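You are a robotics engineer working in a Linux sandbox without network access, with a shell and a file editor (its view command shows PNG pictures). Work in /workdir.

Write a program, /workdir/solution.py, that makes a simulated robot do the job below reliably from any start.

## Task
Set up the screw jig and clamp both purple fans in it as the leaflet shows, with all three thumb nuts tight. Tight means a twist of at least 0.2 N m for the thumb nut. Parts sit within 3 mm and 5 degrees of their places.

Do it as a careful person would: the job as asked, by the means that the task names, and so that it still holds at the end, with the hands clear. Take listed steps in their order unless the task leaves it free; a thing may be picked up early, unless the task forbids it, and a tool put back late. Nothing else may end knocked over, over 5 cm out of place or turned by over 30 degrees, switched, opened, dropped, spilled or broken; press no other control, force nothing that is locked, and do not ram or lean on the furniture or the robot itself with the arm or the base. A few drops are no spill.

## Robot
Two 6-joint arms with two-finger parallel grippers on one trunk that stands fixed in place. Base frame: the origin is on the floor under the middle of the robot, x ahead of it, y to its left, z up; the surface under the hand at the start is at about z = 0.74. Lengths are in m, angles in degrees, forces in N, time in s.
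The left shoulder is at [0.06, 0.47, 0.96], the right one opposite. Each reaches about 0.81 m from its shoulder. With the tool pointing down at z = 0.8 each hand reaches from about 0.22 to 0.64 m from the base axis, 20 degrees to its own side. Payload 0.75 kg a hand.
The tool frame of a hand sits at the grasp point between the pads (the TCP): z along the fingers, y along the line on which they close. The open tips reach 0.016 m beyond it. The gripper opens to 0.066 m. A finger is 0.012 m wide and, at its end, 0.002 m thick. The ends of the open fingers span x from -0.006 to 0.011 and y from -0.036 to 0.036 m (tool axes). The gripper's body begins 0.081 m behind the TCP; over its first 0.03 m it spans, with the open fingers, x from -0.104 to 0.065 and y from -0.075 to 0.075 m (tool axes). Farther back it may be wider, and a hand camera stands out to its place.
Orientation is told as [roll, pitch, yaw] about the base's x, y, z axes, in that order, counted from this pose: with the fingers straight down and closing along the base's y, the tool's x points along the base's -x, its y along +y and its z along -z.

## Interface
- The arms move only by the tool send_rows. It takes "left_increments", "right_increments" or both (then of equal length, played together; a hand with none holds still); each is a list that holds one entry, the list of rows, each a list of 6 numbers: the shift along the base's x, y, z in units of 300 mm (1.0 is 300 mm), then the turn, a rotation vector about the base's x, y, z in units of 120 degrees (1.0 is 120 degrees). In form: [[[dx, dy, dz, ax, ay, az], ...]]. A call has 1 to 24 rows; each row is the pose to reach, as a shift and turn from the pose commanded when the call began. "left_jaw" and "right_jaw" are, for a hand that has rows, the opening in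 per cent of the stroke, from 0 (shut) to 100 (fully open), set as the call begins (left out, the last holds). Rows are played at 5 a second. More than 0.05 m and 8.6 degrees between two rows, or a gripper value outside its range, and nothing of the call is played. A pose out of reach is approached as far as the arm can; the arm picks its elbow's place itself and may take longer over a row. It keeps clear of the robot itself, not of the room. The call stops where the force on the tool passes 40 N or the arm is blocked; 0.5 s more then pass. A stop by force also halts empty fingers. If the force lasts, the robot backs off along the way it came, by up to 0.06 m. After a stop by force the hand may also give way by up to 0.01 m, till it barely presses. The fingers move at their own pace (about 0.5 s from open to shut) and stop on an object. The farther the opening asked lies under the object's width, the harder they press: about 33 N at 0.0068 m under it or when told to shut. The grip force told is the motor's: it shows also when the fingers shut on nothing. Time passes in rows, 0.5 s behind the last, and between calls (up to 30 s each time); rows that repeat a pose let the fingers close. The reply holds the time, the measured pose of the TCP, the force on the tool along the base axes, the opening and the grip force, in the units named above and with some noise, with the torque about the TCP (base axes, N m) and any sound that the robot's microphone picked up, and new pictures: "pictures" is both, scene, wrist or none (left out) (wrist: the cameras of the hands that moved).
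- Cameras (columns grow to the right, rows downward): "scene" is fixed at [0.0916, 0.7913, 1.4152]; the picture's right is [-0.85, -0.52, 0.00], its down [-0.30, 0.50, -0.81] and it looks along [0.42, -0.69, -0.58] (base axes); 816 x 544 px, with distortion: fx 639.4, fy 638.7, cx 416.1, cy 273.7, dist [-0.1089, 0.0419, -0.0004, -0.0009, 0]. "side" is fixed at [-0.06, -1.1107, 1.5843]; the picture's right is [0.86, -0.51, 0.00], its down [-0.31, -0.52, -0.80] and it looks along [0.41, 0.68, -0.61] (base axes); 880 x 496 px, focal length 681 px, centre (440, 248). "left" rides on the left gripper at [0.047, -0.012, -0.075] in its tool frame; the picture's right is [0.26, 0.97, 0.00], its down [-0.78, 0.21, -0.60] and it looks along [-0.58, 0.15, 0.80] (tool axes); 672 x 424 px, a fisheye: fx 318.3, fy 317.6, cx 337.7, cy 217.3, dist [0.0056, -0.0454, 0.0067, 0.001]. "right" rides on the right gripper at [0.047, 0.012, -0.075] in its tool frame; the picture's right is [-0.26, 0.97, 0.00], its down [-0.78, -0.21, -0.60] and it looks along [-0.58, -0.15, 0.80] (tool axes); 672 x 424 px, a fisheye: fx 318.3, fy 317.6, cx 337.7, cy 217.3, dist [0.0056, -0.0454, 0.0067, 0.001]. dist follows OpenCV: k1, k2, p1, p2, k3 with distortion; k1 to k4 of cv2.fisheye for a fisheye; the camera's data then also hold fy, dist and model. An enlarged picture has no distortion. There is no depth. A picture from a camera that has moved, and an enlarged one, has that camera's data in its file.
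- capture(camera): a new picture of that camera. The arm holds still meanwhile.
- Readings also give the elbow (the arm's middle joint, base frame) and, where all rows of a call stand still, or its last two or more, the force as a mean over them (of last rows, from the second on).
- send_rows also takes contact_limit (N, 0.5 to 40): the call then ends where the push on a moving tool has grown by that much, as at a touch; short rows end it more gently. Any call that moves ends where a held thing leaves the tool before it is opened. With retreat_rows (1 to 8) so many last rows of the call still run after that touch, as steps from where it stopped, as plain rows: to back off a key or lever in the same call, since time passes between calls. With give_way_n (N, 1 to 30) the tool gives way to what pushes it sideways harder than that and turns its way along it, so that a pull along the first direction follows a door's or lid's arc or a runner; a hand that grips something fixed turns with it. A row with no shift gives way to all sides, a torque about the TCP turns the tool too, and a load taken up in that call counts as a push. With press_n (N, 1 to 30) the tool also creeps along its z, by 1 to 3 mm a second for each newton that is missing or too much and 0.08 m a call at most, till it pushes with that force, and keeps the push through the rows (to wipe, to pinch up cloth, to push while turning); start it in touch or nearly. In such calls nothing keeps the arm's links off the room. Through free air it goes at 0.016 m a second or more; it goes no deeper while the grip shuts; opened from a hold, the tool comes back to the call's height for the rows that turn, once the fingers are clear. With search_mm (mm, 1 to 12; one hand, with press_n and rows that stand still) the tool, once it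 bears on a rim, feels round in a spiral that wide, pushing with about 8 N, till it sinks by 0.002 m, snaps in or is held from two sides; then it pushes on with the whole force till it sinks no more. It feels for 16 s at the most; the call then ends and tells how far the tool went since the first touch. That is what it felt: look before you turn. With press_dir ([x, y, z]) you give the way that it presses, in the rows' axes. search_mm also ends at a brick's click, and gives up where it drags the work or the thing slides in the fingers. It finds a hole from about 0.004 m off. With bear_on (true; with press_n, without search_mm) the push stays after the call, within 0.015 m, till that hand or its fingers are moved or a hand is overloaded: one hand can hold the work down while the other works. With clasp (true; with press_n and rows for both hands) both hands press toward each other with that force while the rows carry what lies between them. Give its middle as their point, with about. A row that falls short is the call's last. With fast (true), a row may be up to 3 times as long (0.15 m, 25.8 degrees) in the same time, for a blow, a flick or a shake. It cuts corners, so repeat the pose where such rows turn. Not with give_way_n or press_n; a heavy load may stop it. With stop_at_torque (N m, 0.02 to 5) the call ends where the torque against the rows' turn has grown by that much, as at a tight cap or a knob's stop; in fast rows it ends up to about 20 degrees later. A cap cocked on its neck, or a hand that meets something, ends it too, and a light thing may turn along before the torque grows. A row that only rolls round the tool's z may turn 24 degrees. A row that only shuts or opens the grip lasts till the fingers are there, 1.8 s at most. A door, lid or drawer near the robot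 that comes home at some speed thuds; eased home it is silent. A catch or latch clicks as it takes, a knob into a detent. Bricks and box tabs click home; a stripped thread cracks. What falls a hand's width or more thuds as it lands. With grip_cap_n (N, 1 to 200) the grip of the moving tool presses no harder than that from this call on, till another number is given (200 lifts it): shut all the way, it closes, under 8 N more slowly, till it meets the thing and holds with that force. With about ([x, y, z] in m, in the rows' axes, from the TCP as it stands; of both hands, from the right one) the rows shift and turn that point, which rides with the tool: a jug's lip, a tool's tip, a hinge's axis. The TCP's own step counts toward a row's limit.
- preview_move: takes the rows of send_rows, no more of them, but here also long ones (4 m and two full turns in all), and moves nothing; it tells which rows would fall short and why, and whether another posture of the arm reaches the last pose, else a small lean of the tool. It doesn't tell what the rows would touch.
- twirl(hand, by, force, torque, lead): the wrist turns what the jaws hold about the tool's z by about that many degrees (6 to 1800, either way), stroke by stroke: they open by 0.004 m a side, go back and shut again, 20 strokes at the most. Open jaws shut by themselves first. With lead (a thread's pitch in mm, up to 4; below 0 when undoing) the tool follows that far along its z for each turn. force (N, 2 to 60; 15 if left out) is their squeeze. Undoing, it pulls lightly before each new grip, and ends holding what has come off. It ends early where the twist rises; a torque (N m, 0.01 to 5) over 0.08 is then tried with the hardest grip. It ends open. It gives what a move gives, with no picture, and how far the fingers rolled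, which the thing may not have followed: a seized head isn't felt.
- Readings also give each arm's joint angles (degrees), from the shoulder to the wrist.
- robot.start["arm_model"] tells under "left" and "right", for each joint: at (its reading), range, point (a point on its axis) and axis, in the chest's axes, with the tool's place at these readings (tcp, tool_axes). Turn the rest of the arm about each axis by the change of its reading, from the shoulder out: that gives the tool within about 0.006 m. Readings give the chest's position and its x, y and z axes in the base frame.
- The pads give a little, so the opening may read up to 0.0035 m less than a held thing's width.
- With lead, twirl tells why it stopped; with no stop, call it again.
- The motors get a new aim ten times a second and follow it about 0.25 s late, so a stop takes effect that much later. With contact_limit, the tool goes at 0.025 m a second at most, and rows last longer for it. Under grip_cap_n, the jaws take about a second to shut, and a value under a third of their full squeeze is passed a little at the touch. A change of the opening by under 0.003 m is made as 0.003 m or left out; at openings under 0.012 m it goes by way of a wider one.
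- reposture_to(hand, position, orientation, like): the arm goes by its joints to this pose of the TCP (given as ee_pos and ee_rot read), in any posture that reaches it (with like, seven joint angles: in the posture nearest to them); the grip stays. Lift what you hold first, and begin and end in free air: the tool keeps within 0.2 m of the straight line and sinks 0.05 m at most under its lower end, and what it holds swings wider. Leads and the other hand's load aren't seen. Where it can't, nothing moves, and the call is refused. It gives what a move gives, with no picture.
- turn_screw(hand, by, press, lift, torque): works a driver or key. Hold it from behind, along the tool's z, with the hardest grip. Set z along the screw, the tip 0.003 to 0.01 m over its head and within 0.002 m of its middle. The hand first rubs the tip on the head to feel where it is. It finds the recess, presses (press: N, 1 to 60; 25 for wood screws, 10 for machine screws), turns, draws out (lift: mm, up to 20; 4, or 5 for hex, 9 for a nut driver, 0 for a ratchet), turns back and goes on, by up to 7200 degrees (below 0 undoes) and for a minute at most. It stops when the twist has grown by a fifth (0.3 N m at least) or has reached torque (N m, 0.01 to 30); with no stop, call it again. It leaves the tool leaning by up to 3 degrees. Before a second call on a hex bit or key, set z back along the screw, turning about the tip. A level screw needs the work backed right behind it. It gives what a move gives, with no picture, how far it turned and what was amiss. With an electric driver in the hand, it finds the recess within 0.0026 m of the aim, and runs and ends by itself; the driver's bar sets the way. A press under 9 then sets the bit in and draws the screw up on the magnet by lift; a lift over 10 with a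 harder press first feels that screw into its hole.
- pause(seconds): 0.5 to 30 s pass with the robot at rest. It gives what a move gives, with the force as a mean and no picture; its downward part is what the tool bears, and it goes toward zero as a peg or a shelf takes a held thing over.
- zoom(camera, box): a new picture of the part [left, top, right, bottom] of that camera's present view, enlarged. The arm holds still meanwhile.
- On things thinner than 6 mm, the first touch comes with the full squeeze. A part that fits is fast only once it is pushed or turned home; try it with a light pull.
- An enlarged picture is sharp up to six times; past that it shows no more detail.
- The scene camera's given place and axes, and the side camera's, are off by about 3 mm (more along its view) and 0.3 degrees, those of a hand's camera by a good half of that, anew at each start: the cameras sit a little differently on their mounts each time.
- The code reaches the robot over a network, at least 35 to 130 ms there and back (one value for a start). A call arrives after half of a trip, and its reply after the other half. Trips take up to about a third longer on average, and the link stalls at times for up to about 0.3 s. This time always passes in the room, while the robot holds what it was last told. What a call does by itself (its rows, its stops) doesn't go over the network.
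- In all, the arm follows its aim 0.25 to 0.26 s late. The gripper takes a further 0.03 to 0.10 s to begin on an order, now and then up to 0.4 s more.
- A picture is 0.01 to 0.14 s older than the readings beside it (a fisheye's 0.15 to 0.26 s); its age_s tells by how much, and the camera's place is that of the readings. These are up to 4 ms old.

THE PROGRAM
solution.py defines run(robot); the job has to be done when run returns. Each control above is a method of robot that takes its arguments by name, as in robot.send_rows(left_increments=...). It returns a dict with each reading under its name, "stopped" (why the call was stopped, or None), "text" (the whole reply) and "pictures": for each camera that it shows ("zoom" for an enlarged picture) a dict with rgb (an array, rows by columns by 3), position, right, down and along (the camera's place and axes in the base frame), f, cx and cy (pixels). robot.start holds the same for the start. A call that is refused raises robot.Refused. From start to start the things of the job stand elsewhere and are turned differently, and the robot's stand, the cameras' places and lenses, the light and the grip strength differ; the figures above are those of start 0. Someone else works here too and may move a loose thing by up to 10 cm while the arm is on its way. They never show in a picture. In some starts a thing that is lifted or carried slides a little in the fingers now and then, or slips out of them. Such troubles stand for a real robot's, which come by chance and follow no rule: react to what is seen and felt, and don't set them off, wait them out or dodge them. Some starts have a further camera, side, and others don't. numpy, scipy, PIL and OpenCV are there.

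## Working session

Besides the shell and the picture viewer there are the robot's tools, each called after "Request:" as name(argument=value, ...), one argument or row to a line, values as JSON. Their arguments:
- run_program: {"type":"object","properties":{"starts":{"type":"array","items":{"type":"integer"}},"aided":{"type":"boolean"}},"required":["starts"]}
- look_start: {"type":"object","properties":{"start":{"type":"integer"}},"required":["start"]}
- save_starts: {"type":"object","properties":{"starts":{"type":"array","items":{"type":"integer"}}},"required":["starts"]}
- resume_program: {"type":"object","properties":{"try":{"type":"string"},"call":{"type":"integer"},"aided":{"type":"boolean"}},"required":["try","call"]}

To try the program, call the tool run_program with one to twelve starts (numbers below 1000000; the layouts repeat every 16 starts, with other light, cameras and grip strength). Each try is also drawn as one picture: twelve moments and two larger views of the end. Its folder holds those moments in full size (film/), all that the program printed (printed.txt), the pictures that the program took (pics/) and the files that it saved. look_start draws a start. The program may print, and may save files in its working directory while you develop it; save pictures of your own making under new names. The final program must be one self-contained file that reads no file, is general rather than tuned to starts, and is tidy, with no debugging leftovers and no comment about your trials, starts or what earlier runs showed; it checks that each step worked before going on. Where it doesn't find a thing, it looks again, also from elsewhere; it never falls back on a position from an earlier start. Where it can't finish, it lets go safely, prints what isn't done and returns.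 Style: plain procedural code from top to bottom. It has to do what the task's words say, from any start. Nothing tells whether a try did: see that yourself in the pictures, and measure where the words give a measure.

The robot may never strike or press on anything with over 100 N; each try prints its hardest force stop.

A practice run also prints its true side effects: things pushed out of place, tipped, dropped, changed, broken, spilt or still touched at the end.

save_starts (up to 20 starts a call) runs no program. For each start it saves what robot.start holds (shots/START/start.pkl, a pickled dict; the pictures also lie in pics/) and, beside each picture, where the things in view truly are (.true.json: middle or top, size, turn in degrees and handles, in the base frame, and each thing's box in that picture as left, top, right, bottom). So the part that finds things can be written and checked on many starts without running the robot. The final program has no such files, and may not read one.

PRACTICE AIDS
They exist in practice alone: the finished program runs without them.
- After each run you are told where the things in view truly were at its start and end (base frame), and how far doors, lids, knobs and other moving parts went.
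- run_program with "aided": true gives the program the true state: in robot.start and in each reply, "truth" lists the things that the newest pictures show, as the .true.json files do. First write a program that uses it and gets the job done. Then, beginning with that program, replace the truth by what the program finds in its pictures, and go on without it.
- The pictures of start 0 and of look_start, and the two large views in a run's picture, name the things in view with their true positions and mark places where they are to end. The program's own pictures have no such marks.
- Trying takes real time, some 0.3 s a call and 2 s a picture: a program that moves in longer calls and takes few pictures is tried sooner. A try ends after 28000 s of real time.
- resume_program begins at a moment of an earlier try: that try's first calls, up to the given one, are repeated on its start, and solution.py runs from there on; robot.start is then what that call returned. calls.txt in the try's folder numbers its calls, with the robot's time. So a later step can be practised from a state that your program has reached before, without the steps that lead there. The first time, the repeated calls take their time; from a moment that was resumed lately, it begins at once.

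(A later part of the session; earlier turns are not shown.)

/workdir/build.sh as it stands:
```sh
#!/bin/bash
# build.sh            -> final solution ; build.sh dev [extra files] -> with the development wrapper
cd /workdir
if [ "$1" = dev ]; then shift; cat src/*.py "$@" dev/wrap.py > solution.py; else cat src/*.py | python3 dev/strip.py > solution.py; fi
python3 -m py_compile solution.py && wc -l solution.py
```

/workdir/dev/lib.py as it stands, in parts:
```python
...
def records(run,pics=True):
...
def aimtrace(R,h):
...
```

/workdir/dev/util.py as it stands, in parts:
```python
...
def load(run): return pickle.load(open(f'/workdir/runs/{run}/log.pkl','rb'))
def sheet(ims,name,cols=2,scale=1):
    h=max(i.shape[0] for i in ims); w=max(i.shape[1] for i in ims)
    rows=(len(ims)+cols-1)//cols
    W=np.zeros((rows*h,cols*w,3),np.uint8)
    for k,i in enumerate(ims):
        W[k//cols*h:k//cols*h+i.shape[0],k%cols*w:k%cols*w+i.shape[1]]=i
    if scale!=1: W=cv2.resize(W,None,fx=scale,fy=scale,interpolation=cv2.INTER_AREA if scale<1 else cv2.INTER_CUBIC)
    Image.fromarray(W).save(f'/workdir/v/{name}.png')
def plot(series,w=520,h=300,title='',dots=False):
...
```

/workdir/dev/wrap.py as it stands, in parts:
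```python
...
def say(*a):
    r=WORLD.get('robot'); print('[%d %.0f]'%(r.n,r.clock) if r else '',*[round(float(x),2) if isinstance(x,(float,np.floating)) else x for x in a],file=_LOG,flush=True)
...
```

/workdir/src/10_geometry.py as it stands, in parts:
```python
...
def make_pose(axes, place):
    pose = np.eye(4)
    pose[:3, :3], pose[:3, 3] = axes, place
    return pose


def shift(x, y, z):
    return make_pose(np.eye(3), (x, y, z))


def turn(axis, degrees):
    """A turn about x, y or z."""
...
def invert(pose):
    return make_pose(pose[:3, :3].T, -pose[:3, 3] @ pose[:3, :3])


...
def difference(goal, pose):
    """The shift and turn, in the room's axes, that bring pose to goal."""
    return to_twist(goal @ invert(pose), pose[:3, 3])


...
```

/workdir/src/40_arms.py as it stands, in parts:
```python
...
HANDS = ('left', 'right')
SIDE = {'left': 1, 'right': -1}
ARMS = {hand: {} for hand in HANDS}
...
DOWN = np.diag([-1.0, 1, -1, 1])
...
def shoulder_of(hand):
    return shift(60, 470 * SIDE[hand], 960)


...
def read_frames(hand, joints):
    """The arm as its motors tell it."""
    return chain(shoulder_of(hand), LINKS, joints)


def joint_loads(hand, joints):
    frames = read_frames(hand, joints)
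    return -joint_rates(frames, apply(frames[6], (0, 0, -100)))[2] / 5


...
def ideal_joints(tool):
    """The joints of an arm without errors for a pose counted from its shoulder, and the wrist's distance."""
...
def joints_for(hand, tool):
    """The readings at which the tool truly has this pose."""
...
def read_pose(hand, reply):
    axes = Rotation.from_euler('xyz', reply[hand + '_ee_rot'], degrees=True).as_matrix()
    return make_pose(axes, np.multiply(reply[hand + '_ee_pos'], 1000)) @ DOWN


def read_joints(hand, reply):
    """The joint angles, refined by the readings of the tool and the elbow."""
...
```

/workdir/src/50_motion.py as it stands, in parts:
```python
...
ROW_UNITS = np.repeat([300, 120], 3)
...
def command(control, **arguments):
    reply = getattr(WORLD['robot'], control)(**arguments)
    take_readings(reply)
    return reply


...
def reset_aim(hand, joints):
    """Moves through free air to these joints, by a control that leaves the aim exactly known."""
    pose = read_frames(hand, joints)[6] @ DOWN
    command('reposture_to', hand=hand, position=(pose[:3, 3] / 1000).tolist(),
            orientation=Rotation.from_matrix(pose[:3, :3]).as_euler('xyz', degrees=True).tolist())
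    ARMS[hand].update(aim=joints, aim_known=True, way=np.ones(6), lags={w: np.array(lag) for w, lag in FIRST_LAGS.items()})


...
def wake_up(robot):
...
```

```bash
cd /workdir && cat dev/e4.py dev/e5.py; python3 - <<'E'
exec(open('/workdir/dev/lib.py').read())
R=records('009_start0',False)
for i in (27,28,29,43): print(R[i][1],R[i][2]['text'][:600])
E
```

```text
def move2(tg,tag,hold=0,**kw):
    a={}
    for h,(p,R) in tg.items():
        dp=p-cmd[h][0]; dr=Rot.from_matrix(R@cmd[h][1].T).as_rotvec(degrees=True)
        a[h+'_increments']=[[list(dp/0.3)+list(dr/120)]*(1+hold)]
        cmd[h]=[p,R]
    r=RB[0].send_rows(**a,**kw); log((tag,'both'),r)
    if r['stopped']: print(r['text'])
def job(robot):
    Q={}
    for h,p,yaw,tilt in (('left',[0.5,0.15,0.92],-40,25),('right',[0.40,-0.35,0.9],20,0)):
        R=ori(yaw,tilt); e=Rot.from_matrix(R@R0.T).as_euler('xyz',degrees=True)
        r=robot.reposture_to(hand=h,position=p,orientation=list(e)); cmd[h]=[np.array(p),R]; log(('rep',h),r); print(r['text'])
        Q[h]=ik(h,np.array(p),R)
    tri=lambda k,n:(abs((k+3*n)%(4*n)-2*n)-n)
    for k in range(1,100):
        dq=np.radians(np.array([0.1,0.2,0.2,0.2,0.2,0.2])*[tri(k,8),tri(k,12),-tri(k,11),tri(k,7),tri(k,9),tri(k,6)])
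        move2({h:fk(h,Q[h]+dq) for h in Q},'tri')
    for k in range(3): log(('pause','both'),robot.pause(seconds=2))
    rng=np.random.default_rng(0)
    for k in range(60):
        dq=np.radians(rng.uniform(-1,1,6)*[0.8,1.6,1.8,1.5,1.5,1.5])
        move2({h:fk(h,Q[h]+dq) for h in Q},'rnd')
        if k%4==0: move2({h:fk(h,Q[h]+dq) for h in Q},'same')
def rows2(rows,tag,**kw):
    rr=[list(np.array(r[:3])/300)+list(np.array(r[3:])/120) for r in rows]
    r=RB[0].send_rows(left_increments=[rr],right_increments=[rr],**kw)
    for h in cmd: cmd[h]=[cmd[h][0]+np.array(rows[-1][:3])/1000,Rot.from_rotvec(rows[-1][3:],degrees=True).as_matrix()@cmd[h][1]]
    log((tag,'both'),r)
    if r['stopped']: print(r['text'])
def job(robot):
    for h,p,yaw,tilt in (('left',[0.5,0.25,0.95],-30,25),('right',[0.40,-0.35,0.95],20,0)):
        R=ori(yaw,tilt); e=Rot.from_matrix(R@R0.T).as_euler('xyz',degrees=True)
        r=robot.reposture_to(hand=h,position=p,orientation=list(e)); cmd[h]=[np.array(p),R]; log(('rep',h),r)
    Y=np.array([0,1.,0,0,0,0]); Z=np.array([0,0,1.,0,0,0])
    for k in range(14): rows2([Y*0.01*(-1)**k],'A')
    for k in range(14): rows2([Y*0.2*(-1)**k],'A2')
    for k in range(14): rows2([Y*8*(-1)**k],'B')
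    for k in range(14): rows2([Y*8*(-1)**k]*5,'C')
    for k in range(14): rows2([Y*(i+1)*(-1)**k for i in range(8)],'D')
    for k in range(14): rows2([Y*8*(-1)**k],'E',contact_limit=30)
    for k in range(14): rows2([Y*s*(-1)**k for s in (7,7.9,7.99,8,8.001,8.002)],'F')
    for k in range(30): rows2([-Z*0.3],'G')
    for k in range(6): rows2([Z*0]*4,'H')
{'left_increments': [[[0.0007779804276388328, -0.00027164287126173767, 0.013162508138821825, -0.002231573239237624, -0.0025002844838117, -0.002212134439438168], [0.0007779804276388328, -0.00027164287126173767, 0.013162508138821825, -0.002231573239237624, -0.0025002844838117, -0.002212134439438168]]]} clock: 38.8
left_ee_pos: [0.4244, 0.0634, 0.8975]
left_ee_rot: [0.0, -17.3, -3.1]
left_ft_force: [4.5, -5.8, -1.7]
left_wrist_torque: [0.05, 0.05, 0.02]
left_grip_width: 0.066
left_gripper_force: 0.2
left_joint angles: [52.9, 34.3, 0.0, 72.3, -14.8, 62.8, 55.3]
left_elbow: [0.192, 0.2961, 1.1738]
right_ee_pos: [0.249, -0.4998, 0.9966]
right_ee_rot: [0.1, 1.0, -0.4]
right_ft_force: [1.9, -0.2, -0.3]
right_wrist_torque: [-0.03, 0.03, -0.02]
right_grip_width: 0.066
right_gripper_force: 0.1
right_joint angles: [-8.9, -30.4, 0.0, 130.4, -0.1, 81.0, -8.6]
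right_elbow: [-0.0392, -0.454, 1.249]
left j
{'left_increments': [[[0.000629244908199856, -0.00055067263408714, 0.0074122766107689135, -0.001546964556918121, -0.0014491567847608753, -0.00034164616587142676], [0.000629244908199856, -0.00055067263408714, 0.0074122766107689135, -0.001546964556918121, -0.0014491567847608753, -0.00034164616587142676]]]} clock: 39.9
left_ee_pos: [0.4247, 0.0631, 0.9008]
left_ee_rot: [-0.4, -17.7, -3.4]
left_ft_force: [4.4, -6.1, -1.2]
left_wrist_torque: [0.02, 0.09, 0.03]
left_grip_width: 0.066
left_gripper_force: 0.0
left_joint angles: [52.9, 33.8, 0.0, 72.6, -14.8, 62.4, 55.0]
left_elbow: [0.1908, 0.297, 1.1761]
right_ee_pos: [0.249, -0.4998, 0.9966]
right_ee_rot: [0.1, 1.0, -0.3]
right_ft_force: [1.4, -0.1, 0.0]
right_wrist_torque: [0.01, -0.01, -0.01]
right_grip_width: 0.066
right_gripper_force: 0.0
right_joint angles: [-8.9, -30.4, 0.0, 130.4, -0.1, 81.0, -8.6]
right_elbow: [-0.0392, -0.454, 1.249]
left j
{'left_increments': [[[-0.006462057514195862, 0.008792240069706688, -0.08085023535141166, 0.01769312088768438, 0.013449333246217617, 4.6250921104475665e-05], [-0.006462057514195862, 0.008792240069706688, -0.08085023535141166, 0.01769312088768438, 0.013449333246217617, 4.6250921104475665e-05]]]} clock: 40.9
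left_ee_pos: [0.424, 0.0659, 0.8973]
left_ee_rot: [0.0, -17.3, -3.5]
left_ft_force: [1.4, -2.6, 1.8]
left_wrist_torque: [0.15, 0.08, 0.02]
left_grip_width: 0.066
left_gripper_force: 0.0
left_joint angles: [52.7, 33.8, 0.0, 73.2, -14.7, 62.2, 54.9]
left_elbow: [0.1911, 0.298, 1.1761]
right_ee_pos: [0.249, -0.4998, 0.9966]
right_ee_rot: [0.1, 1.0, -0.3]
right_ft_force: [0.9, -0.2, -0.1]
right_wrist_torque: [0.02, 0.04, 0.02]
right_grip_width: 0.066
right_gripper_force: 0.1
right_joint angles: [-8.9, -30.4, 0.0, 130.4, -0.1, 81.0, -8.6]
right_elbow: [-0.0392, -0.454, 1.249]
left joint
{'left_increments': [[[-6.621093769202465e-05, -0.00032414003109190997, -0.00048018598787734844, 8.849532149327506e-05, 3.0276434293857573e-05, -0.00048699989180770077], [-6.621093769202465e-05, -0.00032414003109190997, -0.00048018598787734844, 8.849532149327506e-05, 3.0276434293857573e-05, -0.00048699989180770077]]]} clock: 58.8
left_ee_pos: [0.3608, 0.0793, 0.8998]
left_ee_rot: [0.4, -3.4, -36.0]
left_ft_force: [-3.2, 5.3, -0.7]
left_wrist_torque: [-0.12, -0.09, 0.0]
left_grip_width: 0.066
left_gripper_force: 0.2
left_joint angles: [52.9, 29.0, 0.0, 79.3, -1.4, 68.6, 17.3]
left_elbow: [0.179, 0.312, 1.1939]
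right_ee_pos: [0.2491, -0.5001, 0.9971]
right_ee_rot: [0.0, 0.9, -0.3]
right_ft_force: [0.5, -1.0, -0.5]
right_wrist_torque: [0.01, -0.02, -0.03]
right_grip_width: 0.066
right_gripper_force: 0.1
right_joint angles: [-8.9, -30.5, 0.0, 130.4, -0.1, 81.0, -8.6]
right_elbow: [-0.04, -0.4539, 1.249]
left jo
```

```bash
cd /workdir && python3 - <<'E'
exec(open('/workdir/dev/lib.py').read())
L=load('007_start0')
h='left'
prev=None
for d in L[3:]:
    q=read_joints(h,d); a=ideal_joints(invert(shoulder_of(h))@make_pose(d['cmd'][h][1],d['cmd'][h][0]*1000))[0]
    if d['tag'][0] in('A','A2','B','D','G','H'): print(d['tag'][0],'%.1f'%d['clock'],q-a,(read_pose(h,d)[:3,3]))
E
```

```text
A 4.0 [-0.12  2.36 -0.08 -0.05  0.41 -0.18] [497.8 249.8 929.9]
A 4.9 [-0.12  2.27  0.03 -0.04  0.34 -0.18] [497.7 249.9 929.9]
A 5.7 [-0.08  2.2   0.09 -0.09  0.33 -0.15] [497.6 250.  930. ]
A 6.6 [-0.07  2.19  0.11 -0.08  0.28 -0.14] [497.6 250.1 930.1]
A 7.4 [-0.06  2.18  0.12 -0.09  0.3  -0.18] [497.5 250.2 930.2]
A 8.3 [-0.06  2.17  0.11 -0.09  0.31 -0.18] [497.5 250.2 930.3]
A 9.1 [-0.04  2.15  0.18 -0.11  0.28 -0.16] [497.4 250.5 930.1]
A 10.0 [-0.03  2.14  0.18 -0.11  0.3  -0.16] [497.3 250.6 930.2]
A 10.8 [-0.03  2.14  0.17 -0.11  0.3  -0.16] [497.3 250.6 930.3]
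A 11.7 [-0.03  2.12  0.18 -0.11  0.28 -0.16] [497.3 250.7 930.4]
A 12.5 [-0.03  2.12  0.17 -0.11  0.29 -0.16] [497.3 250.7 930.5]
A 13.3 [-0.04  2.04  0.21 -0.08  0.28 -0.18] [497.4 250.8 930.8]
A 14.2 [-0.03  2.04  0.21 -0.07  0.29 -0.18] [497.4 250.9 930.9]
A 15.0 [-0.03  2.02  0.23 -0.07  0.27 -0.17] [497.4 250.9 931. ]
A2 15.9 [-0.05  2.02  0.19 -0.06  0.29 -0.21] [497.4 251.  931.2]
A2 16.7 [-0.02  1.94  0.28 -0.07  0.23 -0.17] [497.4 251.  931.3]
A2 17.6 [-0.05  1.93  0.26 -0.06  0.27 -0.21] [497.2 251.  931.5]
A2 18.4 [-0.03  1.91  0.26 -0.08  0.27 -0.17] [497.2 251.  931.7]
A2 19.3 [-0.05  1.91  0.23 -0.06  0.29 -0.21] [497.2 251.  931.9]
A2 20.1 [-0.03  1.89  0.24 -0.07  0.29 -0.12] [497.2 251.  932. ]
A2 21.1 [ 0.07  1.88  0.24 -0.17  0.25  0.03] [497.6 251.4 932.1]
A2 21.9 [ 0.09  1.85  0.28 -0.18  0.2   0.07] [497.6 251.4 932.2]
A2 22.8 [ 0.07  1.86  0.24 -0.17  0.21  0.03] [497.7 251.4 932.4]
A2 23.6 [ 0.09  1.84  0.24 -0.18  0.22  0.07] [497.7 251.4 932.6]
A2 24.4 [ 0.03  1.76  0.31 -0.15  0.21  0.01] [497.5 251.3 932.7]
A2 25.3 [ 0.06  1.74  0.32 -0.17  0.17  0.05] [497.6 251.3 932.8]
A2 26.1 [ 0.04  1.75  0.29 -0.15  0.19  0.01] [497.6 251.3 933. ]
A2 27.0 [ 0.06  1.72  0.31 -0.17  0.18  0.05] [497.6 251.3 933.1]
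B 27.8 [-0.22  2.39  0.08 -0.03  0.18 -0.26] [497.5 257.1 929. ]
B 28.7 [ 0.18  1.72  0.97 -0.12 -0.04  0.19] [495.6 253.6 929.3]
B 29.5 [-0.14  2.31  0.07  0.12  0.19 -0.14] [497.8 258.  929.7]
B 30.4 [ 0.34  1.66  0.79 -0.23 -0.05  0.4 ] [496.9 253.9 931. ]
B 31.2 [-0.16  2.32 -0.13  0.11  0.23 -0.15] [498.6 257.4 930.9]
B 32.0 [ 0.19  1.65  0.62 -0.1  -0.01  0.19] [497.1 253.  932.2]
B 32.9 [-0.26  2.19 -0.1   0.22  0.2  -0.33] [498.5 256.8 931.5]
B 33.8 [ 0.11  1.62  0.75 -0.1   0.    0.1 ] [496.1 252.6 931.7]
B 34.6 [-0.31  2.2  -0.03  0.23  0.21 -0.46] [497.9 256.6 931.1]
B 35.5 [ 0.19  1.6   0.79 -0.11 -0.    0.14] [496.2 253.2 931.5]
B 36.4 [-0.28  2.16 -0.11  0.21  0.23 -0.34] [498.3 256.7 932. ]
B 37.2 [-0.06  1.51  0.76  0.02 -0.01 -0.08] [495.9 251.5 932.4]
B 38.1 [-0.49  2.14 -0.16  0.33  0.24 -0.68] [497.8 255.4 932.5]
B 39.0 [-0.1   1.48  0.62  0.08  0.01 -0.17] [496.3 251.1 933.5]
D 64.3 [-0.13  1.79 -0.12  0.11  0.43 -0.14] [498.3 257.8 935. ]
D 66.5 [ 0.18  1.14  0.66 -0.08  0.18  0.16] [496.6 253.2 936. ]
D 68.8 [-0.26  1.68 -0.17  0.2   0.37 -0.34] [498.6 256.7 936.1]
D 71.0 [ 0.25  1.09  0.64 -0.14  0.19  0.27] [496.9 253.4 936.5]
D 73.3 [-0.32  1.66 -0.08  0.21  0.37 -0.41] [497.8 256.5 935.8]
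D 75.6 [ 0.23  1.01  0.7  -0.13  0.07  0.25] [497.1 253.2 936.8]
D 77.9 [-0.25  1.63 -0.3   0.23  0.38 -0.34] [499.1 256.6 937.4]
D 80.2 [ 0.26  0.97  0.62 -0.13  0.2   0.32] [497.2 253.5 937.5]
D 82.4 [-0.17  1.61 -0.36  0.14  0.51 -0.18] [499.1 257.1 937.9]
D 84.7 [ 0.19  0.98  0.56 -0.12  0.17  0.23] [497.3 252.8 937.9]
D 86.9 [-0.2   1.61 -0.1   0.15  0.32 -0.24] [498.4 257.2 936.6]
D 89.2 [ 0.21  0.96  0.78 -0.12  0.08  0.24] [496.5 253.3 936.8]
D 91.4 [-0.17  1.62 -0.01  0.1   0.32 -0.16] [498.  257.6 935.9]
D 93.7 [ 0.21  0.93  0.59 -0.09  0.1   0.22] [497.4 253.  938.3]
G 134.1 [0.07 0.75 0.31 0.   0.25 0.02] [497.9 251.7 941.1]
G 134.9 [0.07 0.73 0.25 0.   0.3  0.02] [497.9 251.6 941.2]
G 135.8 [0.07 0.73 0.2  0.01 0.39 0.01] [497.9 251.6 941.2]
G 136.7 [0.07 0.7  0.2  0.01 0.41 0.01] [497.9 251.6 941.1]
G 137.5 [0.06 0.68 0.19 0.01 0.36 0.  ] [498.  251.5 941.1]
G 138.3 [0.07 0.66 0.17 0.01 0.41 0.  ] [498.  251.6 941. ]
G 139.2 [0.07 0.65 0.14 0.01 0.45 0.  ] [498.  251.6 940.9]
G 140.0 [ 0.07  0.63  0.14  0.02  0.44 -0.  ] [498.1 251.6 940.8]
G 140.9 [ 0.07  0.62  0.13  0.02  0.48 -0.01] [498.  251.6 940.6]
G 141.7 [ 0.07  0.6   0.1   0.02  0.53 -0.01] [498.  251.6 940.5]
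G 142.6 [ 0.06  0.58  0.1   0.01  0.34 -0.01] [498.6 251.2 940.7]
G 143.4 [ 0.05  0.56  0.09  0.01  0.39 -0.02] [498.5 251.2 940.5]
G 144.3 [ 0.05  0.55  0.05  0.02  0.47 -0.02] [498.5 251.2 940.4]
G 145.1 [ 0.05  0.54  0.06  0.01  0.31 -0.02] [498.9 251.  940.4]
G 146.0 [ 0.05  0.52  0.04  0.01  0.36 -0.03] [498.8 251.  940.3]
G 146.8 [ 0.07  0.51  0.02  0.03  0.43 -0.02] [498.9 251.2 940. ]
G 147.7 [ 0.07  0.48  0.03  0.03  0.46 -0.03] [498.8 251.3 939.9]
G 148.5 [ 0.07  0.48  0.    0.03  0.5  -0.03] [498.8 251.3 939.7]
G 149.4 [ 0.07  0.47 -0.02  0.04  0.54 -0.03] [498.8 251.3 939.6]
G 150.3 [ 0.08  0.5  -0.08  0.02  0.52 -0.02] [499.  251.2 939.6]
G 151.1 [ 0.05  0.48 -0.1   0.01  0.56 -0.04] [498.8 250.9 939.4]
G 152.0 [ 0.06  0.47 -0.09  0.02  0.54 -0.04] [498.8 251.  939.2]
G 152.8 [ 0.05  0.45 -0.12  0.04  0.48 -0.05] [499.2 250.8 939.3]
G 153.6 [ 0.04  0.43 -0.11  0.05  0.5  -0.02] [499.1 250.8 939.1]
G 154.5 [ 0.04  0.41 -0.12  0.06  0.54 -0.02] [499.  250.8 938.9]
G 155.4 [ 0.04  0.39 -0.02  0.03  0.44  0.04] [498.8 250.8 938.4]
G 156.2 [-0.01  0.42 -0.07  0.09  0.49 -0.06] [498.7 250.8 938.1]
G 157.1 [-0.01  0.4  -0.08  0.09  0.54 -0.06] [498.6 250.8 937.9]
G 157.9 [-0.01  0.39 -0.04  0.1   0.49 -0.06] [498.6 250.8 937.6]
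G 158.8 [-0.02  0.38 -0.05  0.11  0.53 -0.08] [498.5 250.8 937.4]
H 160.2 [-0.03  0.39 -0.05  0.11  0.55 -0.08] [498.5 250.8 937.2]
H 161.6 [-0.02  0.39 -0.02  0.11  0.55 -0.08] [498.4 250.9 937. ]
H 163.1 [-0.02  0.4   0.01  0.11  0.48 -0.08] [498.4 250.9 936.8]
H 164.6 [-0.03  0.4   0.07  0.11  0.44 -0.08] [498.3 250.9 936.5]
H 166.0 [-0.02  0.43  0.06  0.11  0.42 -0.07] [498.5 250.9 936.3]
H 167.4 [-0.02  0.44  0.07  0.11  0.4  -0.07] [498.5 250.9 936.1]
```

```bash
cd /workdir && cat > dev/x2.py <<'E'
def run(robot):
    wake_up(robot)
    Q={h:joints_for(h,shift(400,330*SIDE[h],980)@turn('z',-20*SIDE[h])@turn('y',-20)@DOWN) for h in HANDS}
    def both(steps,tag,**kw):
        a={}
        for h in HANDS:
            arm=ARMS[h]; st=read_frames(h,arm['aim'])[6]
            a[h+'_increments']=[[(difference(read_frames(h,arm['aim']+s)[6],st)/ROW_UNITS).tolist() for s in steps]]; arm['aim']=arm['aim']+steps[-1]
        q0=ARMS['left']['joints']; command('send_rows',**a,**kw)
        say(tag,ARMS['left']['joints']-ARMS['left']['aim'],ARMS['right']['joints']-ARMS['right']['aim'])
    d=np.array([1,1,-1,1,-1,1.])
    for h in HANDS: reset_aim(h,Q[h])
    both([d*k*0.5 for k in range(1,7)],'in')
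    for k in range(20): both([d*0.03],'s.03')
    for k in range(15): both([d*0.1],'s.1')
    for k in range(10): both([d*0.3],'s.3')
    for k in range(5): both([d*0],'zero')
    for h in HANDS: reset_aim(h,Q[h])
    both([d*k*0.5 for k in range(1,7)],'in')
    for k in range(10): both([d*0.03*i for i in range(1,11)],'r.3')
    for k in range(8): both([d*0.3]*6,'h.3')
    for k in range(8): both([d*0.1+np.array([0,0,0,0,0,5.])],'roll')
    for h in HANDS: reset_aim(h,Q[h])
    both([d*k*0.5 for k in range(1,7)],'in')
    for k in range(10): both([d*0.1-np.array([0,1.5,0,0,0,0])*(-1)**k],'jump')
    for k in range(10): both([d*0.3],'lim',contact_limit=30)
    for k in range(5): command('pause',seconds=1); say('pause',ARMS['left']['joints']-ARMS['left']['aim'],ARMS['right']['joints']-ARMS['right']['aim'])
E
./build.sh dev dev/x2.py
```

```text
866 solution.py
```

Request:
run_program(
  starts=[0],
  aided=true,
)

```text
start 0: the program ran to its end; ended at 132 s after 110 calls; force stops 0; side effects: none; picture: runs/010_start0/film.png
truly, at the start (base frame, m): jig plate middle [0.495, 0.0, 0.781], turned -90.0 degrees; locating pin middle [0.548, 0.468, 0.76], turned 149.0 degrees; guide bush middle [0.34, 0.17, 0.75], turned 151.0 degrees; locating pin middle [0.314, 0.029, 0.76], turned -155.0 degrees; guide bush middle [0.425, 0.279, 0.75], turned 39.0 degrees; locating pin middle [0.593, 0.438, 0.76], turned 56.0 degrees; guide bush middle [0.302, 0.292, 0.75], turned 91.0 degrees; locating pin middle [0.342, 0.08, 0.76], turned -16.0 degrees; guide bush middle [0.422, 0.181, 0.75], turned -6.0 degrees; handle saddle middle [0.311, -0.113, 0.749], turned 21.0 degrees; purple hand fan middle [0.56, 0.241, 0.761], turned -91.0 degrees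; spacer sleeve middle [0.39, -0.437, 0.756], turned -13.0 degrees; handle saddle middle [0.347, -0.495, 0.749], turned 120.0 degrees; purple hand fan middle [0.55, 0.36, 0.761], turned -90.0 degrees; spacer sleeve middle [0.546, -0.443, 0.756], turned 153.0 degrees; tail stop middle [0.449, -0.306, 0.75], turned -5.0 degrees
truly, at the end (base frame, m): jig plate middle [0.495, 0.0, 0.781], turned -90.0 degrees; locating pin middle [0.548, 0.468, 0.76], turned 149.0 degrees; guide bush middle [0.34, 0.17, 0.75], turned 151.0 degrees; locating pin middle [0.314, 0.029, 0.76], turned -155.0 degrees; guide bush middle [0.425, 0.279, 0.75], turned 39.0 degrees; locating pin middle [0.593, 0.438, 0.76], turned 56.0 degrees; guide bush middle [0.302, 0.292, 0.75], turned 91.0 degrees; locating pin middle [0.342, 0.08, 0.76], turned -16.0 degrees; guide bush middle [0.422, 0.181, 0.75], turned -6.0 degrees; handle saddle middle [0.311, -0.113, 0.749], turned 21.0 degrees; purple hand fan middle [0.56, 0.241, 0.761], turned -91.0 degrees; spacer sleeve middle [0.39, -0.437, 0.756], turned -13.0 degrees; handle saddle middle [0.347, -0.495, 0.749], turned 120.0 degrees; purple hand fan middle [0.55, 0.36, 0.761], turned -90.0 degrees; spacer sleeve middle [0.546, -0.443, 0.756], turned 153.0 degrees; tail stop middle [0.449, -0.306, 0.75], turned -5.0 degrees
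```

```bash
cd /workdir && cat runs/010_start0/log.txt
```

```text
[3 6] in [-0.24 -0.14  0.94  0.19  0.39 -0.48] [-0.28  0.13  0.55 -0.1   0.71 -0.24]
[4 7] s.03 [-0.31 -0.01  0.9   0.28  0.41 -0.57] [-0.25  0.11  0.57 -0.12  0.68 -0.19]
[5 8] s.03 [-0.33  0.15  0.66  0.28  0.42 -0.61] [-0.19  0.18  0.55 -0.06  0.58 -0.12]
[6 9] s.03 [-0.33  0.14  0.64  0.26  0.43 -0.63] [-0.21  0.18  0.51 -0.09  0.63 -0.14]
[7 10] s.03 [-0.31  0.12  0.56  0.21  0.44 -0.68] [-0.23  0.14  0.53 -0.12  0.62 -0.17]
[8 10] s.03 [-0.16  0.08  0.53  0.18  0.5  -0.48] [-0.2   0.11  0.55 -0.15  0.06 -0.2 ]
[9 11] s.03 [-0.13  0.28  0.51  0.13  0.53 -0.42] [-0.12  0.13  0.55 -0.21  0.02 -0.12]
[10 12] s.03 [-0.14  0.25  0.53  0.11  0.04 -0.08] [-0.1   0.1   0.58 -0.25  0.05 -0.07]
[11 13] s.03 [-0.15  0.23  0.55  0.06  0.06 -0.1 ] [-0.08  0.06  0.6  -0.27  0.09  0.01]
[12 14] s.03 [-0.14  0.19  0.6   0.    0.04  0.05] [ 0.01  0.03  0.65 -0.3   0.12  0.09]
[13 15] s.03 [-0.17  0.17  0.63 -0.02  0.06  0.02] [ 0.09  0.06  0.71 -0.3   0.11  0.15]
[14 16] s.03 [-0.14  0.16  0.63 -0.09  0.05  0.12] [ 0.06  0.05  0.72 -0.33  0.15  0.13]
[15 16] s.03 [-0.13  0.14  0.63 -0.17  0.06  0.17] [ 0.11  0.02  0.76 -0.39  0.12  0.19]
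[16 17] s.03 [ 0.01  0.2   0.58 -0.3   0.15  0.35] [ 0.18 -0.01  0.73 -0.4   0.15  0.25]
[17 18] s.03 [-0.02  0.17  0.58 -0.33  0.18  0.33] [ 0.22  0.22  0.73 -0.44  0.13  0.35]
[18 19] s.03 [-0.04  0.15  0.56 -0.36  0.23  0.3 ] [ 0.35  0.29  0.65 -0.54  0.18  0.52]
[19 20] s.03 [-0.07  0.12  0.58 -0.39  0.26  0.27] [ 0.29  0.28  0.57 -0.09  0.22  0.27]
[20 21] s.03 [-0.1   0.1   0.58  0.09  0.27  0.12] [ 0.26  0.27  0.53 -0.01  0.25  0.15]
[21 22] s.03 [-0.12  0.07  0.61  0.06  0.29  0.09] [ 0.23  0.24  0.55 -0.04  0.24  0.12]
[22 22] s.03 [-0.14  0.05  0.64  0.03  0.21  0.06] [ 0.22  0.22  0.53 -0.07  0.3   0.09]
[23 23] s.03 [-0.08  0.05  0.65 -0.02  0.25  0.13] [ 0.19  0.19  0.53 -0.1   0.33  0.06]
[24 24] s.1 [ 0.01 -0.05  0.77 -0.16  0.28  0.27] [ 0.3   0.29  0.54 -0.22  0.47  0.22]
[25 25] s.1 [-0.04 -0.    0.8  -0.29  0.36  0.21] [ 0.29  0.2   0.61 -0.33  0.5   0.26]
[26 26] s.1 [-0.17  0.09  0.81  0.    0.48  0.11] [ 0.28  0.15  0.72 -0.41  0.17  0.18]
[27 27] s.1 [-0.17 -0.01  0.83 -0.1   0.34  0.03] [ 0.33  0.07  0.78 -0.51  0.23  0.29]
[28 28] s.1 [-0.06 -0.05  0.95 -0.19  0.2   0.12] [ 0.3   0.36  0.35 -0.39  0.34  0.58]
[29 28] s.1 [ 0.   -0.01  0.81 -0.33  0.36  0.26] [ 0.35  0.45  0.38 -0.52  0.45  0.56]
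[30 29] s.1 [-0.04  0.06  0.87 -0.11  0.42  0.22] [ 0.36  0.36  0.47 -0.58  0.19  0.58]
[31 30] s.1 [-0.14  0.14  0.75 -0.2   0.02  0.14] [ 0.3   0.42  0.53 -0.01  0.29  0.23]
[32 31] s.1 [-0.07  0.04  0.85 -0.26  0.1   0.06] [ 0.19  0.35  0.56 -0.11  0.35  0.16]
[33 32] s.1 [-0.13 -0.06  0.94 -0.11  0.14  0.02] [ 0.13  0.28  0.59 -0.22  0.04  0.06]
[34 33] s.1 [ 0.01  0.09  0.85 -0.2   0.24 -0.06] [ 0.14  0.26  0.61 -0.31  0.12  0.06]
[35 34] s.1 [ 0.04  0.14  0.69 -0.29  0.35  0.04] [ 0.09  0.29  0.53 -0.4   0.27  0.07]
[36 34] s.1 [-0.08  0.07  0.74  0.1   0.43 -0.24] [ 0.    0.28  0.49  0.12  0.31 -0.24]
[37 35] s.1 [-0.17  0.14  0.79 -0.01  0.11 -0.36] [-0.1   0.47  0.41  0.03  0.47 -0.34]
[38 36] s.1 [-0.2   0.05  0.86 -0.11  0.13 -0.43] [-0.01  0.42  0.52 -0.21  0.05  0.35]
[39 37] s.3 [-0.12  0.12  0.81 -0.33  0.36  0.23] [-0.07  0.23  0.79 -0.13 -0.15  0.24]
[40 38] s.3 [-0.34  0.07  0.89  0.29  0.41 -0.18] [ 0.2   0.32  0.69 -0.53  0.14  0.53]
[41 39] s.3 [-0.3   0.14  0.82 -0.07  0.43 -0.12] [ 0.05  0.27  0.74 -0.38  0.26  0.27]
[42 40] s.3 [-0.4  -0.08  1.03 -0.12 -0.15 -0.26] [ 0.08  0.27  0.81 -0.32  0.14  0.07]
[43 40] s.3 [-0.27  0.07  1.02 -0.21  0.03 -0.28] [ 0.1   0.39  0.5  -0.31  0.33 -0.06]
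[44 41] s.3 [-0.42  0.16  0.61  0.09  0.38 -0.55] [ 0.26  0.37  0.64 -0.58  0.22  0.59]
[45 42] s.3 [-0.35  0.24  0.56  0.07  0.64 -0.59] [ 0.23  0.32  0.63 -0.52  0.33  0.46]
[46 43] s.3 [-0.28  0.09  0.71 -0.09  0.35 -0.35] [ 0.18  0.24  0.65 -0.49  0.38  0.18]
[47 44] s.3 [-0.01  0.36  0.39 -0.41  0.62  0.26] [ 0.16  0.23  0.59 -0.72  0.51  0.69]
[48 45] s.3 [-0.24  0.25  0.38  0.    0.64 -0.16] [ 0.    0.2   0.6  -0.62  0.61  0.34]
[49 46] zero [-0.14  0.24  0.4   0.01  0.42 -0.14] [ 0.01  0.22  0.54 -0.62  0.63  0.34]
[50 47] zero [-0.15  0.28  0.33  0.02  0.47 -0.19] [ 0.03  0.22  0.53 -0.63  0.57  0.36]
[51 48] zero [-0.15  0.29  0.31  0.02  0.46 -0.19] [ 0.05  0.22  0.49 -0.62  0.54  0.4 ]
[52 48] zero [-0.14  0.29  0.31  0.02  0.42 -0.2 ] [ 0.06  0.23  0.44 -0.59  0.55  0.39]
[53 49] zero [-0.12  0.3   0.3   0.01  0.4  -0.18] [ 0.06  0.23  0.42 -0.59  0.55  0.39]
[56 53] in [-0.18 -0.09  0.72 -0.39  0.35 -0.07] [-0.26  0.44  0.29 -0.03  0.68 -0.44]
[57 56] r.3 [ 0.03  0.14  0.73 -0.39  0.03  0.05] [ 0.02  0.19  0.49 -0.3   0.45 -0.02]
[58 58] r.3 [-0.23  0.18  0.65  0.12  0.37 -0.27] [-0.22  0.18  0.64  0.17  0.27 -0.56]
[59 61] r.3 [-0.14  0.07  0.6  -0.12  0.17 -0.29] [-0.06  0.24  0.58 -0.39  0.15  0.29]
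[60 64] r.3 [-0.09  0.01  0.69 -0.08  0.4  -0.36] [-0.11  0.23  0.55 -0.18  0.47 -0.01]
[61 66] r.3 [ 0.07  0.13  0.67 -0.38  0.29  0.13] [ 0.    0.18  0.48  0.14  0.36 -0.07]
[62 69] r.3 [-0.09  0.18  0.43 -0.1   0.47  0.06] [-0.02  0.17  0.62 -0.14  0.14 -0.13]
[63 72] r.3 [-0.06  0.1   0.56 -0.38  0.19  0.26] [-0.05  0.41  0.31  0.14  0.44 -0.31]
[64 74] r.3 [ 0.03  0.08  0.69 -0.1   0.31  0.27] [ 0.01  0.23  0.53 -0.09  0.18 -0.21]
[65 77] r.3 [-0.14  0.19  0.6  -0.09  0.25  0.03] [-0.17  0.3   0.43  0.08  0.47 -0.53]
[66 80] r.3 [-0.06  0.26  0.47 -0.08  0.56  0.04] [ 0.04  0.27  0.56 -0.01  0.27  0.18]
[67 82] h.3 [-0.11  0.03  0.6  -0.2   0.52 -0.04] [-0.13  0.28  0.56  0.3   0.14 -0.22]
[68 84] h.3 [-0.2   0.    0.65  0.19  0.49 -0.33] [-0.21  0.4   0.55 -0.04  0.44 -0.25]
[69 85] h.3 [-0.18  0.15  0.43 -0.12  0.38  0.11] [-0.34  0.39  0.7   0.15  0.26 -0.58]
[70 87] h.3 [-0.15  0.05  0.64 -0.3   0.55  0.11] [-0.29  0.3   0.81  0.17  0.23 -0.72]
[71 89] h.3 [-0.16  0.09  0.59 -0.03  0.64  0.01] [-0.22  0.07  0.79 -0.09  0.43 -0.14]
[72 91] h.3 [ 0.03  0.2   0.49 -0.51  0.63  0.22] [-0.25  0.02  0.84 -0.1   0.44 -0.31]
[73 93] h.3 [-0.15  0.19  0.6  -0.07  0.56 -0.33] [-0.21  0.2   0.65 -0.11  0.44 -0.44]
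[74 95] h.3 [-0.02  0.14  0.49 -0.21  0.55  0.25] [-0.05  0.15  0.71 -0.35  0.32  0.18]
[75 96] roll [ 0.2   0.21  0.49 -0.51  0.46  0.56] [-0.16  0.19  0.69 -0.02  0.27 -0.38]
[76 96] roll [ 0.11  0.32  0.29 -0.33  0.33 -0.05] [-0.11  0.24  0.66  0.09  0.23 -0.22]
[77 97] roll [-0.01  0.29  0.33 -0.09  0.27  0.13] [-0.05  0.15  0.68 -0.21  0.18 -0.04]
[78 98] roll [-0.11  0.27  0.37  0.01  0.37 -0.35] [-0.17  0.39  0.24  0.1   0.37 -0.62]
[79 99] roll [-0.18  0.19  0.4   0.03  0.38 -0.54] [-0.23  0.32  0.33  0.3   0.48 -1.02]
[80 100] roll [-0.27  0.14  0.41  0.01  0.43 -0.67] [-0.18  0.22  0.42  0.18  0.46 -0.63]
[81 101] roll [-0.37  0.17  0.46  0.11  0.55 -0.65] [-0.19  0.21  0.46 -0.11  0.41 -0.37]
[82 102] roll [-0.29  0.09  0.55 -0.13  0.17 -0.28] [-0.31  0.09  0.54  0.19  0.45 -0.93]
[85 106] in [ 0.08 -0.1   0.64 -0.5   0.42  0.44] [-0.3   0.09  0.84 -0.18  0.35 -0.13]
[86 107] jump [ 0.1   1.4   0.66 -0.43  0.28  0.42] [-0.37  1.49  0.78 -0.02  0.25 -0.22]
[87 108] jump [-0.05 -0.01  0.65 -0.03  0.26  0.12] [-0.14 -0.06  0.89 -0.09  0.04 -0.03]
[88 109] jump [-0.13  1.38  0.58  0.11  0.31 -0.15] [-0.17  1.34  0.89 -0.13  0.03 -0.04]
[89 110] jump [-0.1  -0.13  0.65  0.02  0.23 -0.06] [-0.15  0.12  0.79 -0.24  0.05 -0.07]
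[90 111] jump [-0.19  1.26  0.68 -0.01  0.23 -0.18] [-0.21  1.56  0.72 -0.19  0.11 -0.16]
[91 112] jump [-0.31 -0.14  0.64 -0.03  0.47 -0.26] [-0.15  0.14  0.67  0.08  0.22 -0.12]
[92 112] jump [-0.34  1.27  0.76 -0.08  0.44 -0.26] [-0.23  1.54  0.45  0.1   0.35 -0.26]
[93 114] jump [-0.22 -0.    0.68 -0.01  0.17 -0.08] [-0.06  0.14  0.58 -0.09  0.05 -0.06]
[94 114] jump [-0.02  1.54  0.32 -0.23  0.4   0.24] [-0.2   1.55  0.49 -0.08  0.14 -0.23]
[95 115] jump [ 0.    0.01  0.44 -0.08  0.41  0.16] [-0.06  0.17  0.52 -0.23  0.1  -0.06]
[96 116] lim [ 0.02  0.15  0.55 -0.3   0.74  0.04] [-0.23  0.14  0.72 -0.12  0.3  -0.34]
[97 117] lim [-0.   -0.    0.63 -0.32  0.25 -0.08] [-0.24 -0.    0.77  0.08  0.48 -0.63]
[98 118] lim [ 0.16  0.05  0.76 -0.59  0.24  0.64] [-0.2   0.18  0.67 -0.02  0.41 -0.14]
[99 119] lim [ 0.01  0.07  0.81 -0.62  0.25  0.34] [-0.35  0.08  0.85  0.17  0.33 -0.37]
[100 120] lim [ 0.01 -0.17  0.95 -0.03  0.31  0.23] [-0.33  0.26  0.81  0.19  0.29 -0.45]
[101 120] lim [-0.08 -0.08  0.82 -0.15  0.55  0.06] [-0.02  0.25  0.59 -0.11  0.36 -0.15]
[102 121] lim [-0.11 -0.14  0.95 -0.2   0.02 -0.07] [-0.16  0.27  0.56 -0.02  0.27 -0.15]
[103 122] lim [-0.21 -0.09  0.79 -0.29  0.31 -0.36] [-0.19  0.18  0.42  0.09  0.45 -0.24]
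[104 123] lim [-0.18 -0.03  0.68 -0.23  0.24 -0.04] [-0.16  0.33  0.25  0.06  0.72 -0.25]
[105 124] lim [-0.16  0.08  0.51 -0.38  0.55 -0.05] [-0.31  0.26  0.49  0.21  0.57 -0.43]
[106 126] pause [-0.1   0.18  0.37 -0.39  0.56  0.02] [-0.3   0.26  0.38  0.29  0.56 -0.46]
[107 127] pause [-0.08  0.2   0.29 -0.38  0.57  0.03] [-0.29  0.26  0.36  0.28  0.52 -0.46]
[108 129] pause [-0.07  0.2   0.25 -0.38  0.56  0.03] [-0.27  0.28  0.3   0.27  0.53 -0.45]
[109 131] pause [-0.06  0.21  0.22 -0.38  0.54  0.03] [-0.26  0.29  0.24  0.28  0.53 -0.44]
[110 132] pause [-0.03  0.21  0.2  -0.37  0.54  0.05] [-0.26  0.38  0.17  0.28  0.52 -0.45]
[110 132] real 128.67 cpu 1.54
```

```bash
cd /workdir
cat > dev/t7.py <<'E'
exec(open('/workdir/dev/lib.py').read())
D=[]
for run in ('009_start0','009_start5'):
  R=records(run,False)
  for h in HANDS:
    T=aimtrace(R,h)
    for (i,a,q),(_,a0,q0) in zip(T[1:],T):
        D.append(np.r_[q-q0,q-a[-1],joint_loads(h,q),q,len(a)])
D=np.array(D)
for j in range(6):
    for s in (1,-1):
      for lo,hi in ((0.15,0.7),(0.7,3),(3,200)):
        m=(D[:,j]*s>lo)&(D[:,j]*s<hi)
        if m.sum()<5: continue
        A=np.c_[np.ones(m.sum()),D[m,12+j]-D[:,12+j].mean()]; y=D[m,6+j]; c=np.linalg.lstsq(A,y,rcond=1e-6)[0]
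        print(j,s,(lo,hi),m.sum(),c,'load %.2f+-%.2f'%(D[:,12+j].mean(),D[:,12+j].std()),'sd %.2f'%(y-A@c).std())
E
python3 dev/t7.py
```

```text
0 1 (0.15, 0.7) 87 [-0.1  0. ] load 0.00+-0.00 sd 0.11
0 1 (3, 200) 22 [-0.15  0.  ] load 0.00+-0.00 sd 0.11
0 -1 (0.15, 0.7) 90 [0.09 0.  ] load 0.00+-0.00 sd 0.10
0 -1 (0.7, 3) 8 [0.12 0.  ] load 0.00+-0.00 sd 0.11
0 -1 (3, 200) 24 [0.15 0.  ] load 0.00+-0.00 sd 0.13
1 1 (0.15, 0.7) 158 [0.46 0.53] load 1.90+-0.15 sd 0.20
1 1 (0.7, 3) 104 [0.41 0.8 ] load 1.90+-0.15 sd 0.24
1 1 (3, 200) 33 [ 0.33 -1.1 ] load 1.90+-0.15 sd 0.64
1 -1 (0.15, 0.7) 84 [2.69 0.87] load 1.90+-0.15 sd 0.42
1 -1 (0.7, 3) 40 [2.74 1.37] load 1.90+-0.15 sd 0.50
1 -1 (3, 200) 48 [2.74 1.53] load 1.90+-0.15 sd 0.24
2 1 (0.15, 0.7) 171 [0.04 0.74] load 1.11+-0.05 sd 0.31
2 1 (0.7, 3) 132 [0.04 0.26] load 1.11+-0.05 sd 0.43
2 1 (3, 200) 66 [-0.05 -1.13] load 1.11+-0.05 sd 0.46
2 -1 (0.15, 0.7) 117 [0.58 0.11] load 1.11+-0.05 sd 0.37
2 -1 (0.7, 3) 38 [ 0.36 -1.61] load 1.11+-0.05 sd 0.68
2 -1 (3, 200) 90 [ 1.05 -4.5 ] load 1.11+-0.05 sd 0.89
3 1 (0.15, 0.7) 159 [-0.04  1.91] load 0.02+-0.08 sd 0.23
3 1 (0.7, 3) 64 [-0.07  1.54] load 0.02+-0.08 sd 0.29
3 1 (3, 200) 33 [-0.12  1.28] load 0.02+-0.08 sd 0.27
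3 -1 (0.15, 0.7) 176 [0.06 1.79] load 0.02+-0.08 sd 0.18
3 -1 (0.7, 3) 67 [0.08 1.93] load 0.02+-0.08 sd 0.30
3 -1 (3, 200) 40 [0.1  2.77] load 0.02+-0.08 sd 0.19
4 1 (0.15, 0.7) 128 [0.01 0.32] load 0.09+-0.05 sd 0.26
4 1 (0.7, 3) 33 [ 0.15 -0.88] load 0.09+-0.05 sd 0.40
4 1 (3, 200) 90 [-0.26  2.34] load 0.09+-0.05 sd 0.52
4 -1 (0.15, 0.7) 189 [0.22 0.72] load 0.09+-0.05 sd 0.27
4 -1 (0.7, 3) 151 [0.23 1.59] load 0.09+-0.05 sd 0.30
4 -1 (3, 200) 84 [0.23 1.35] load 0.09+-0.05 sd 0.31
5 1 (0.15, 0.7) 159 [-0.09 -0.  ] load 0.00+-0.00 sd 0.24
5 1 (0.7, 3) 82 [-0.09 -0.  ] load 0.00+-0.00 sd 0.30
5 1 (3, 200) 48 [-0.16 -0.  ] load 0.00+-0.00 sd 0.29
5 -1 (0.15, 0.7) 155 [0.11 0.  ] load 0.00+-0.00 sd 0.25
5 -1 (0.7, 3) 76 [ 0.14 -0.  ] load 0.00+-0.00 sd 0.36
5 -1 (3, 200) 48 [0.22 0.  ] load 0.00+-0.00 sd 0.26
```

```bash
cd /workdir && cat >> dev/t7.py <<'E'
ims=[]
for j in (1,2,4):
    ims.append(plot([(D[D[:,j]*s>0.3,20],D[D[:,j]*s>0.3,6+j]) for s in (1,-1)],title='lag %d vs elbow'%j,dots=True))
j=2
for j in (1,2,4):
    ims.append(plot([(np.flatnonzero(D[:,j]*s>0.3),D[D[:,j]*s>0.3,6+j]) for s in (1,-1)],title='lag %d vs index'%j,dots=True))
sheet(ims,'a',3)
E
python3 dev/t7.py >/dev/null
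```

```text
(no output)
```

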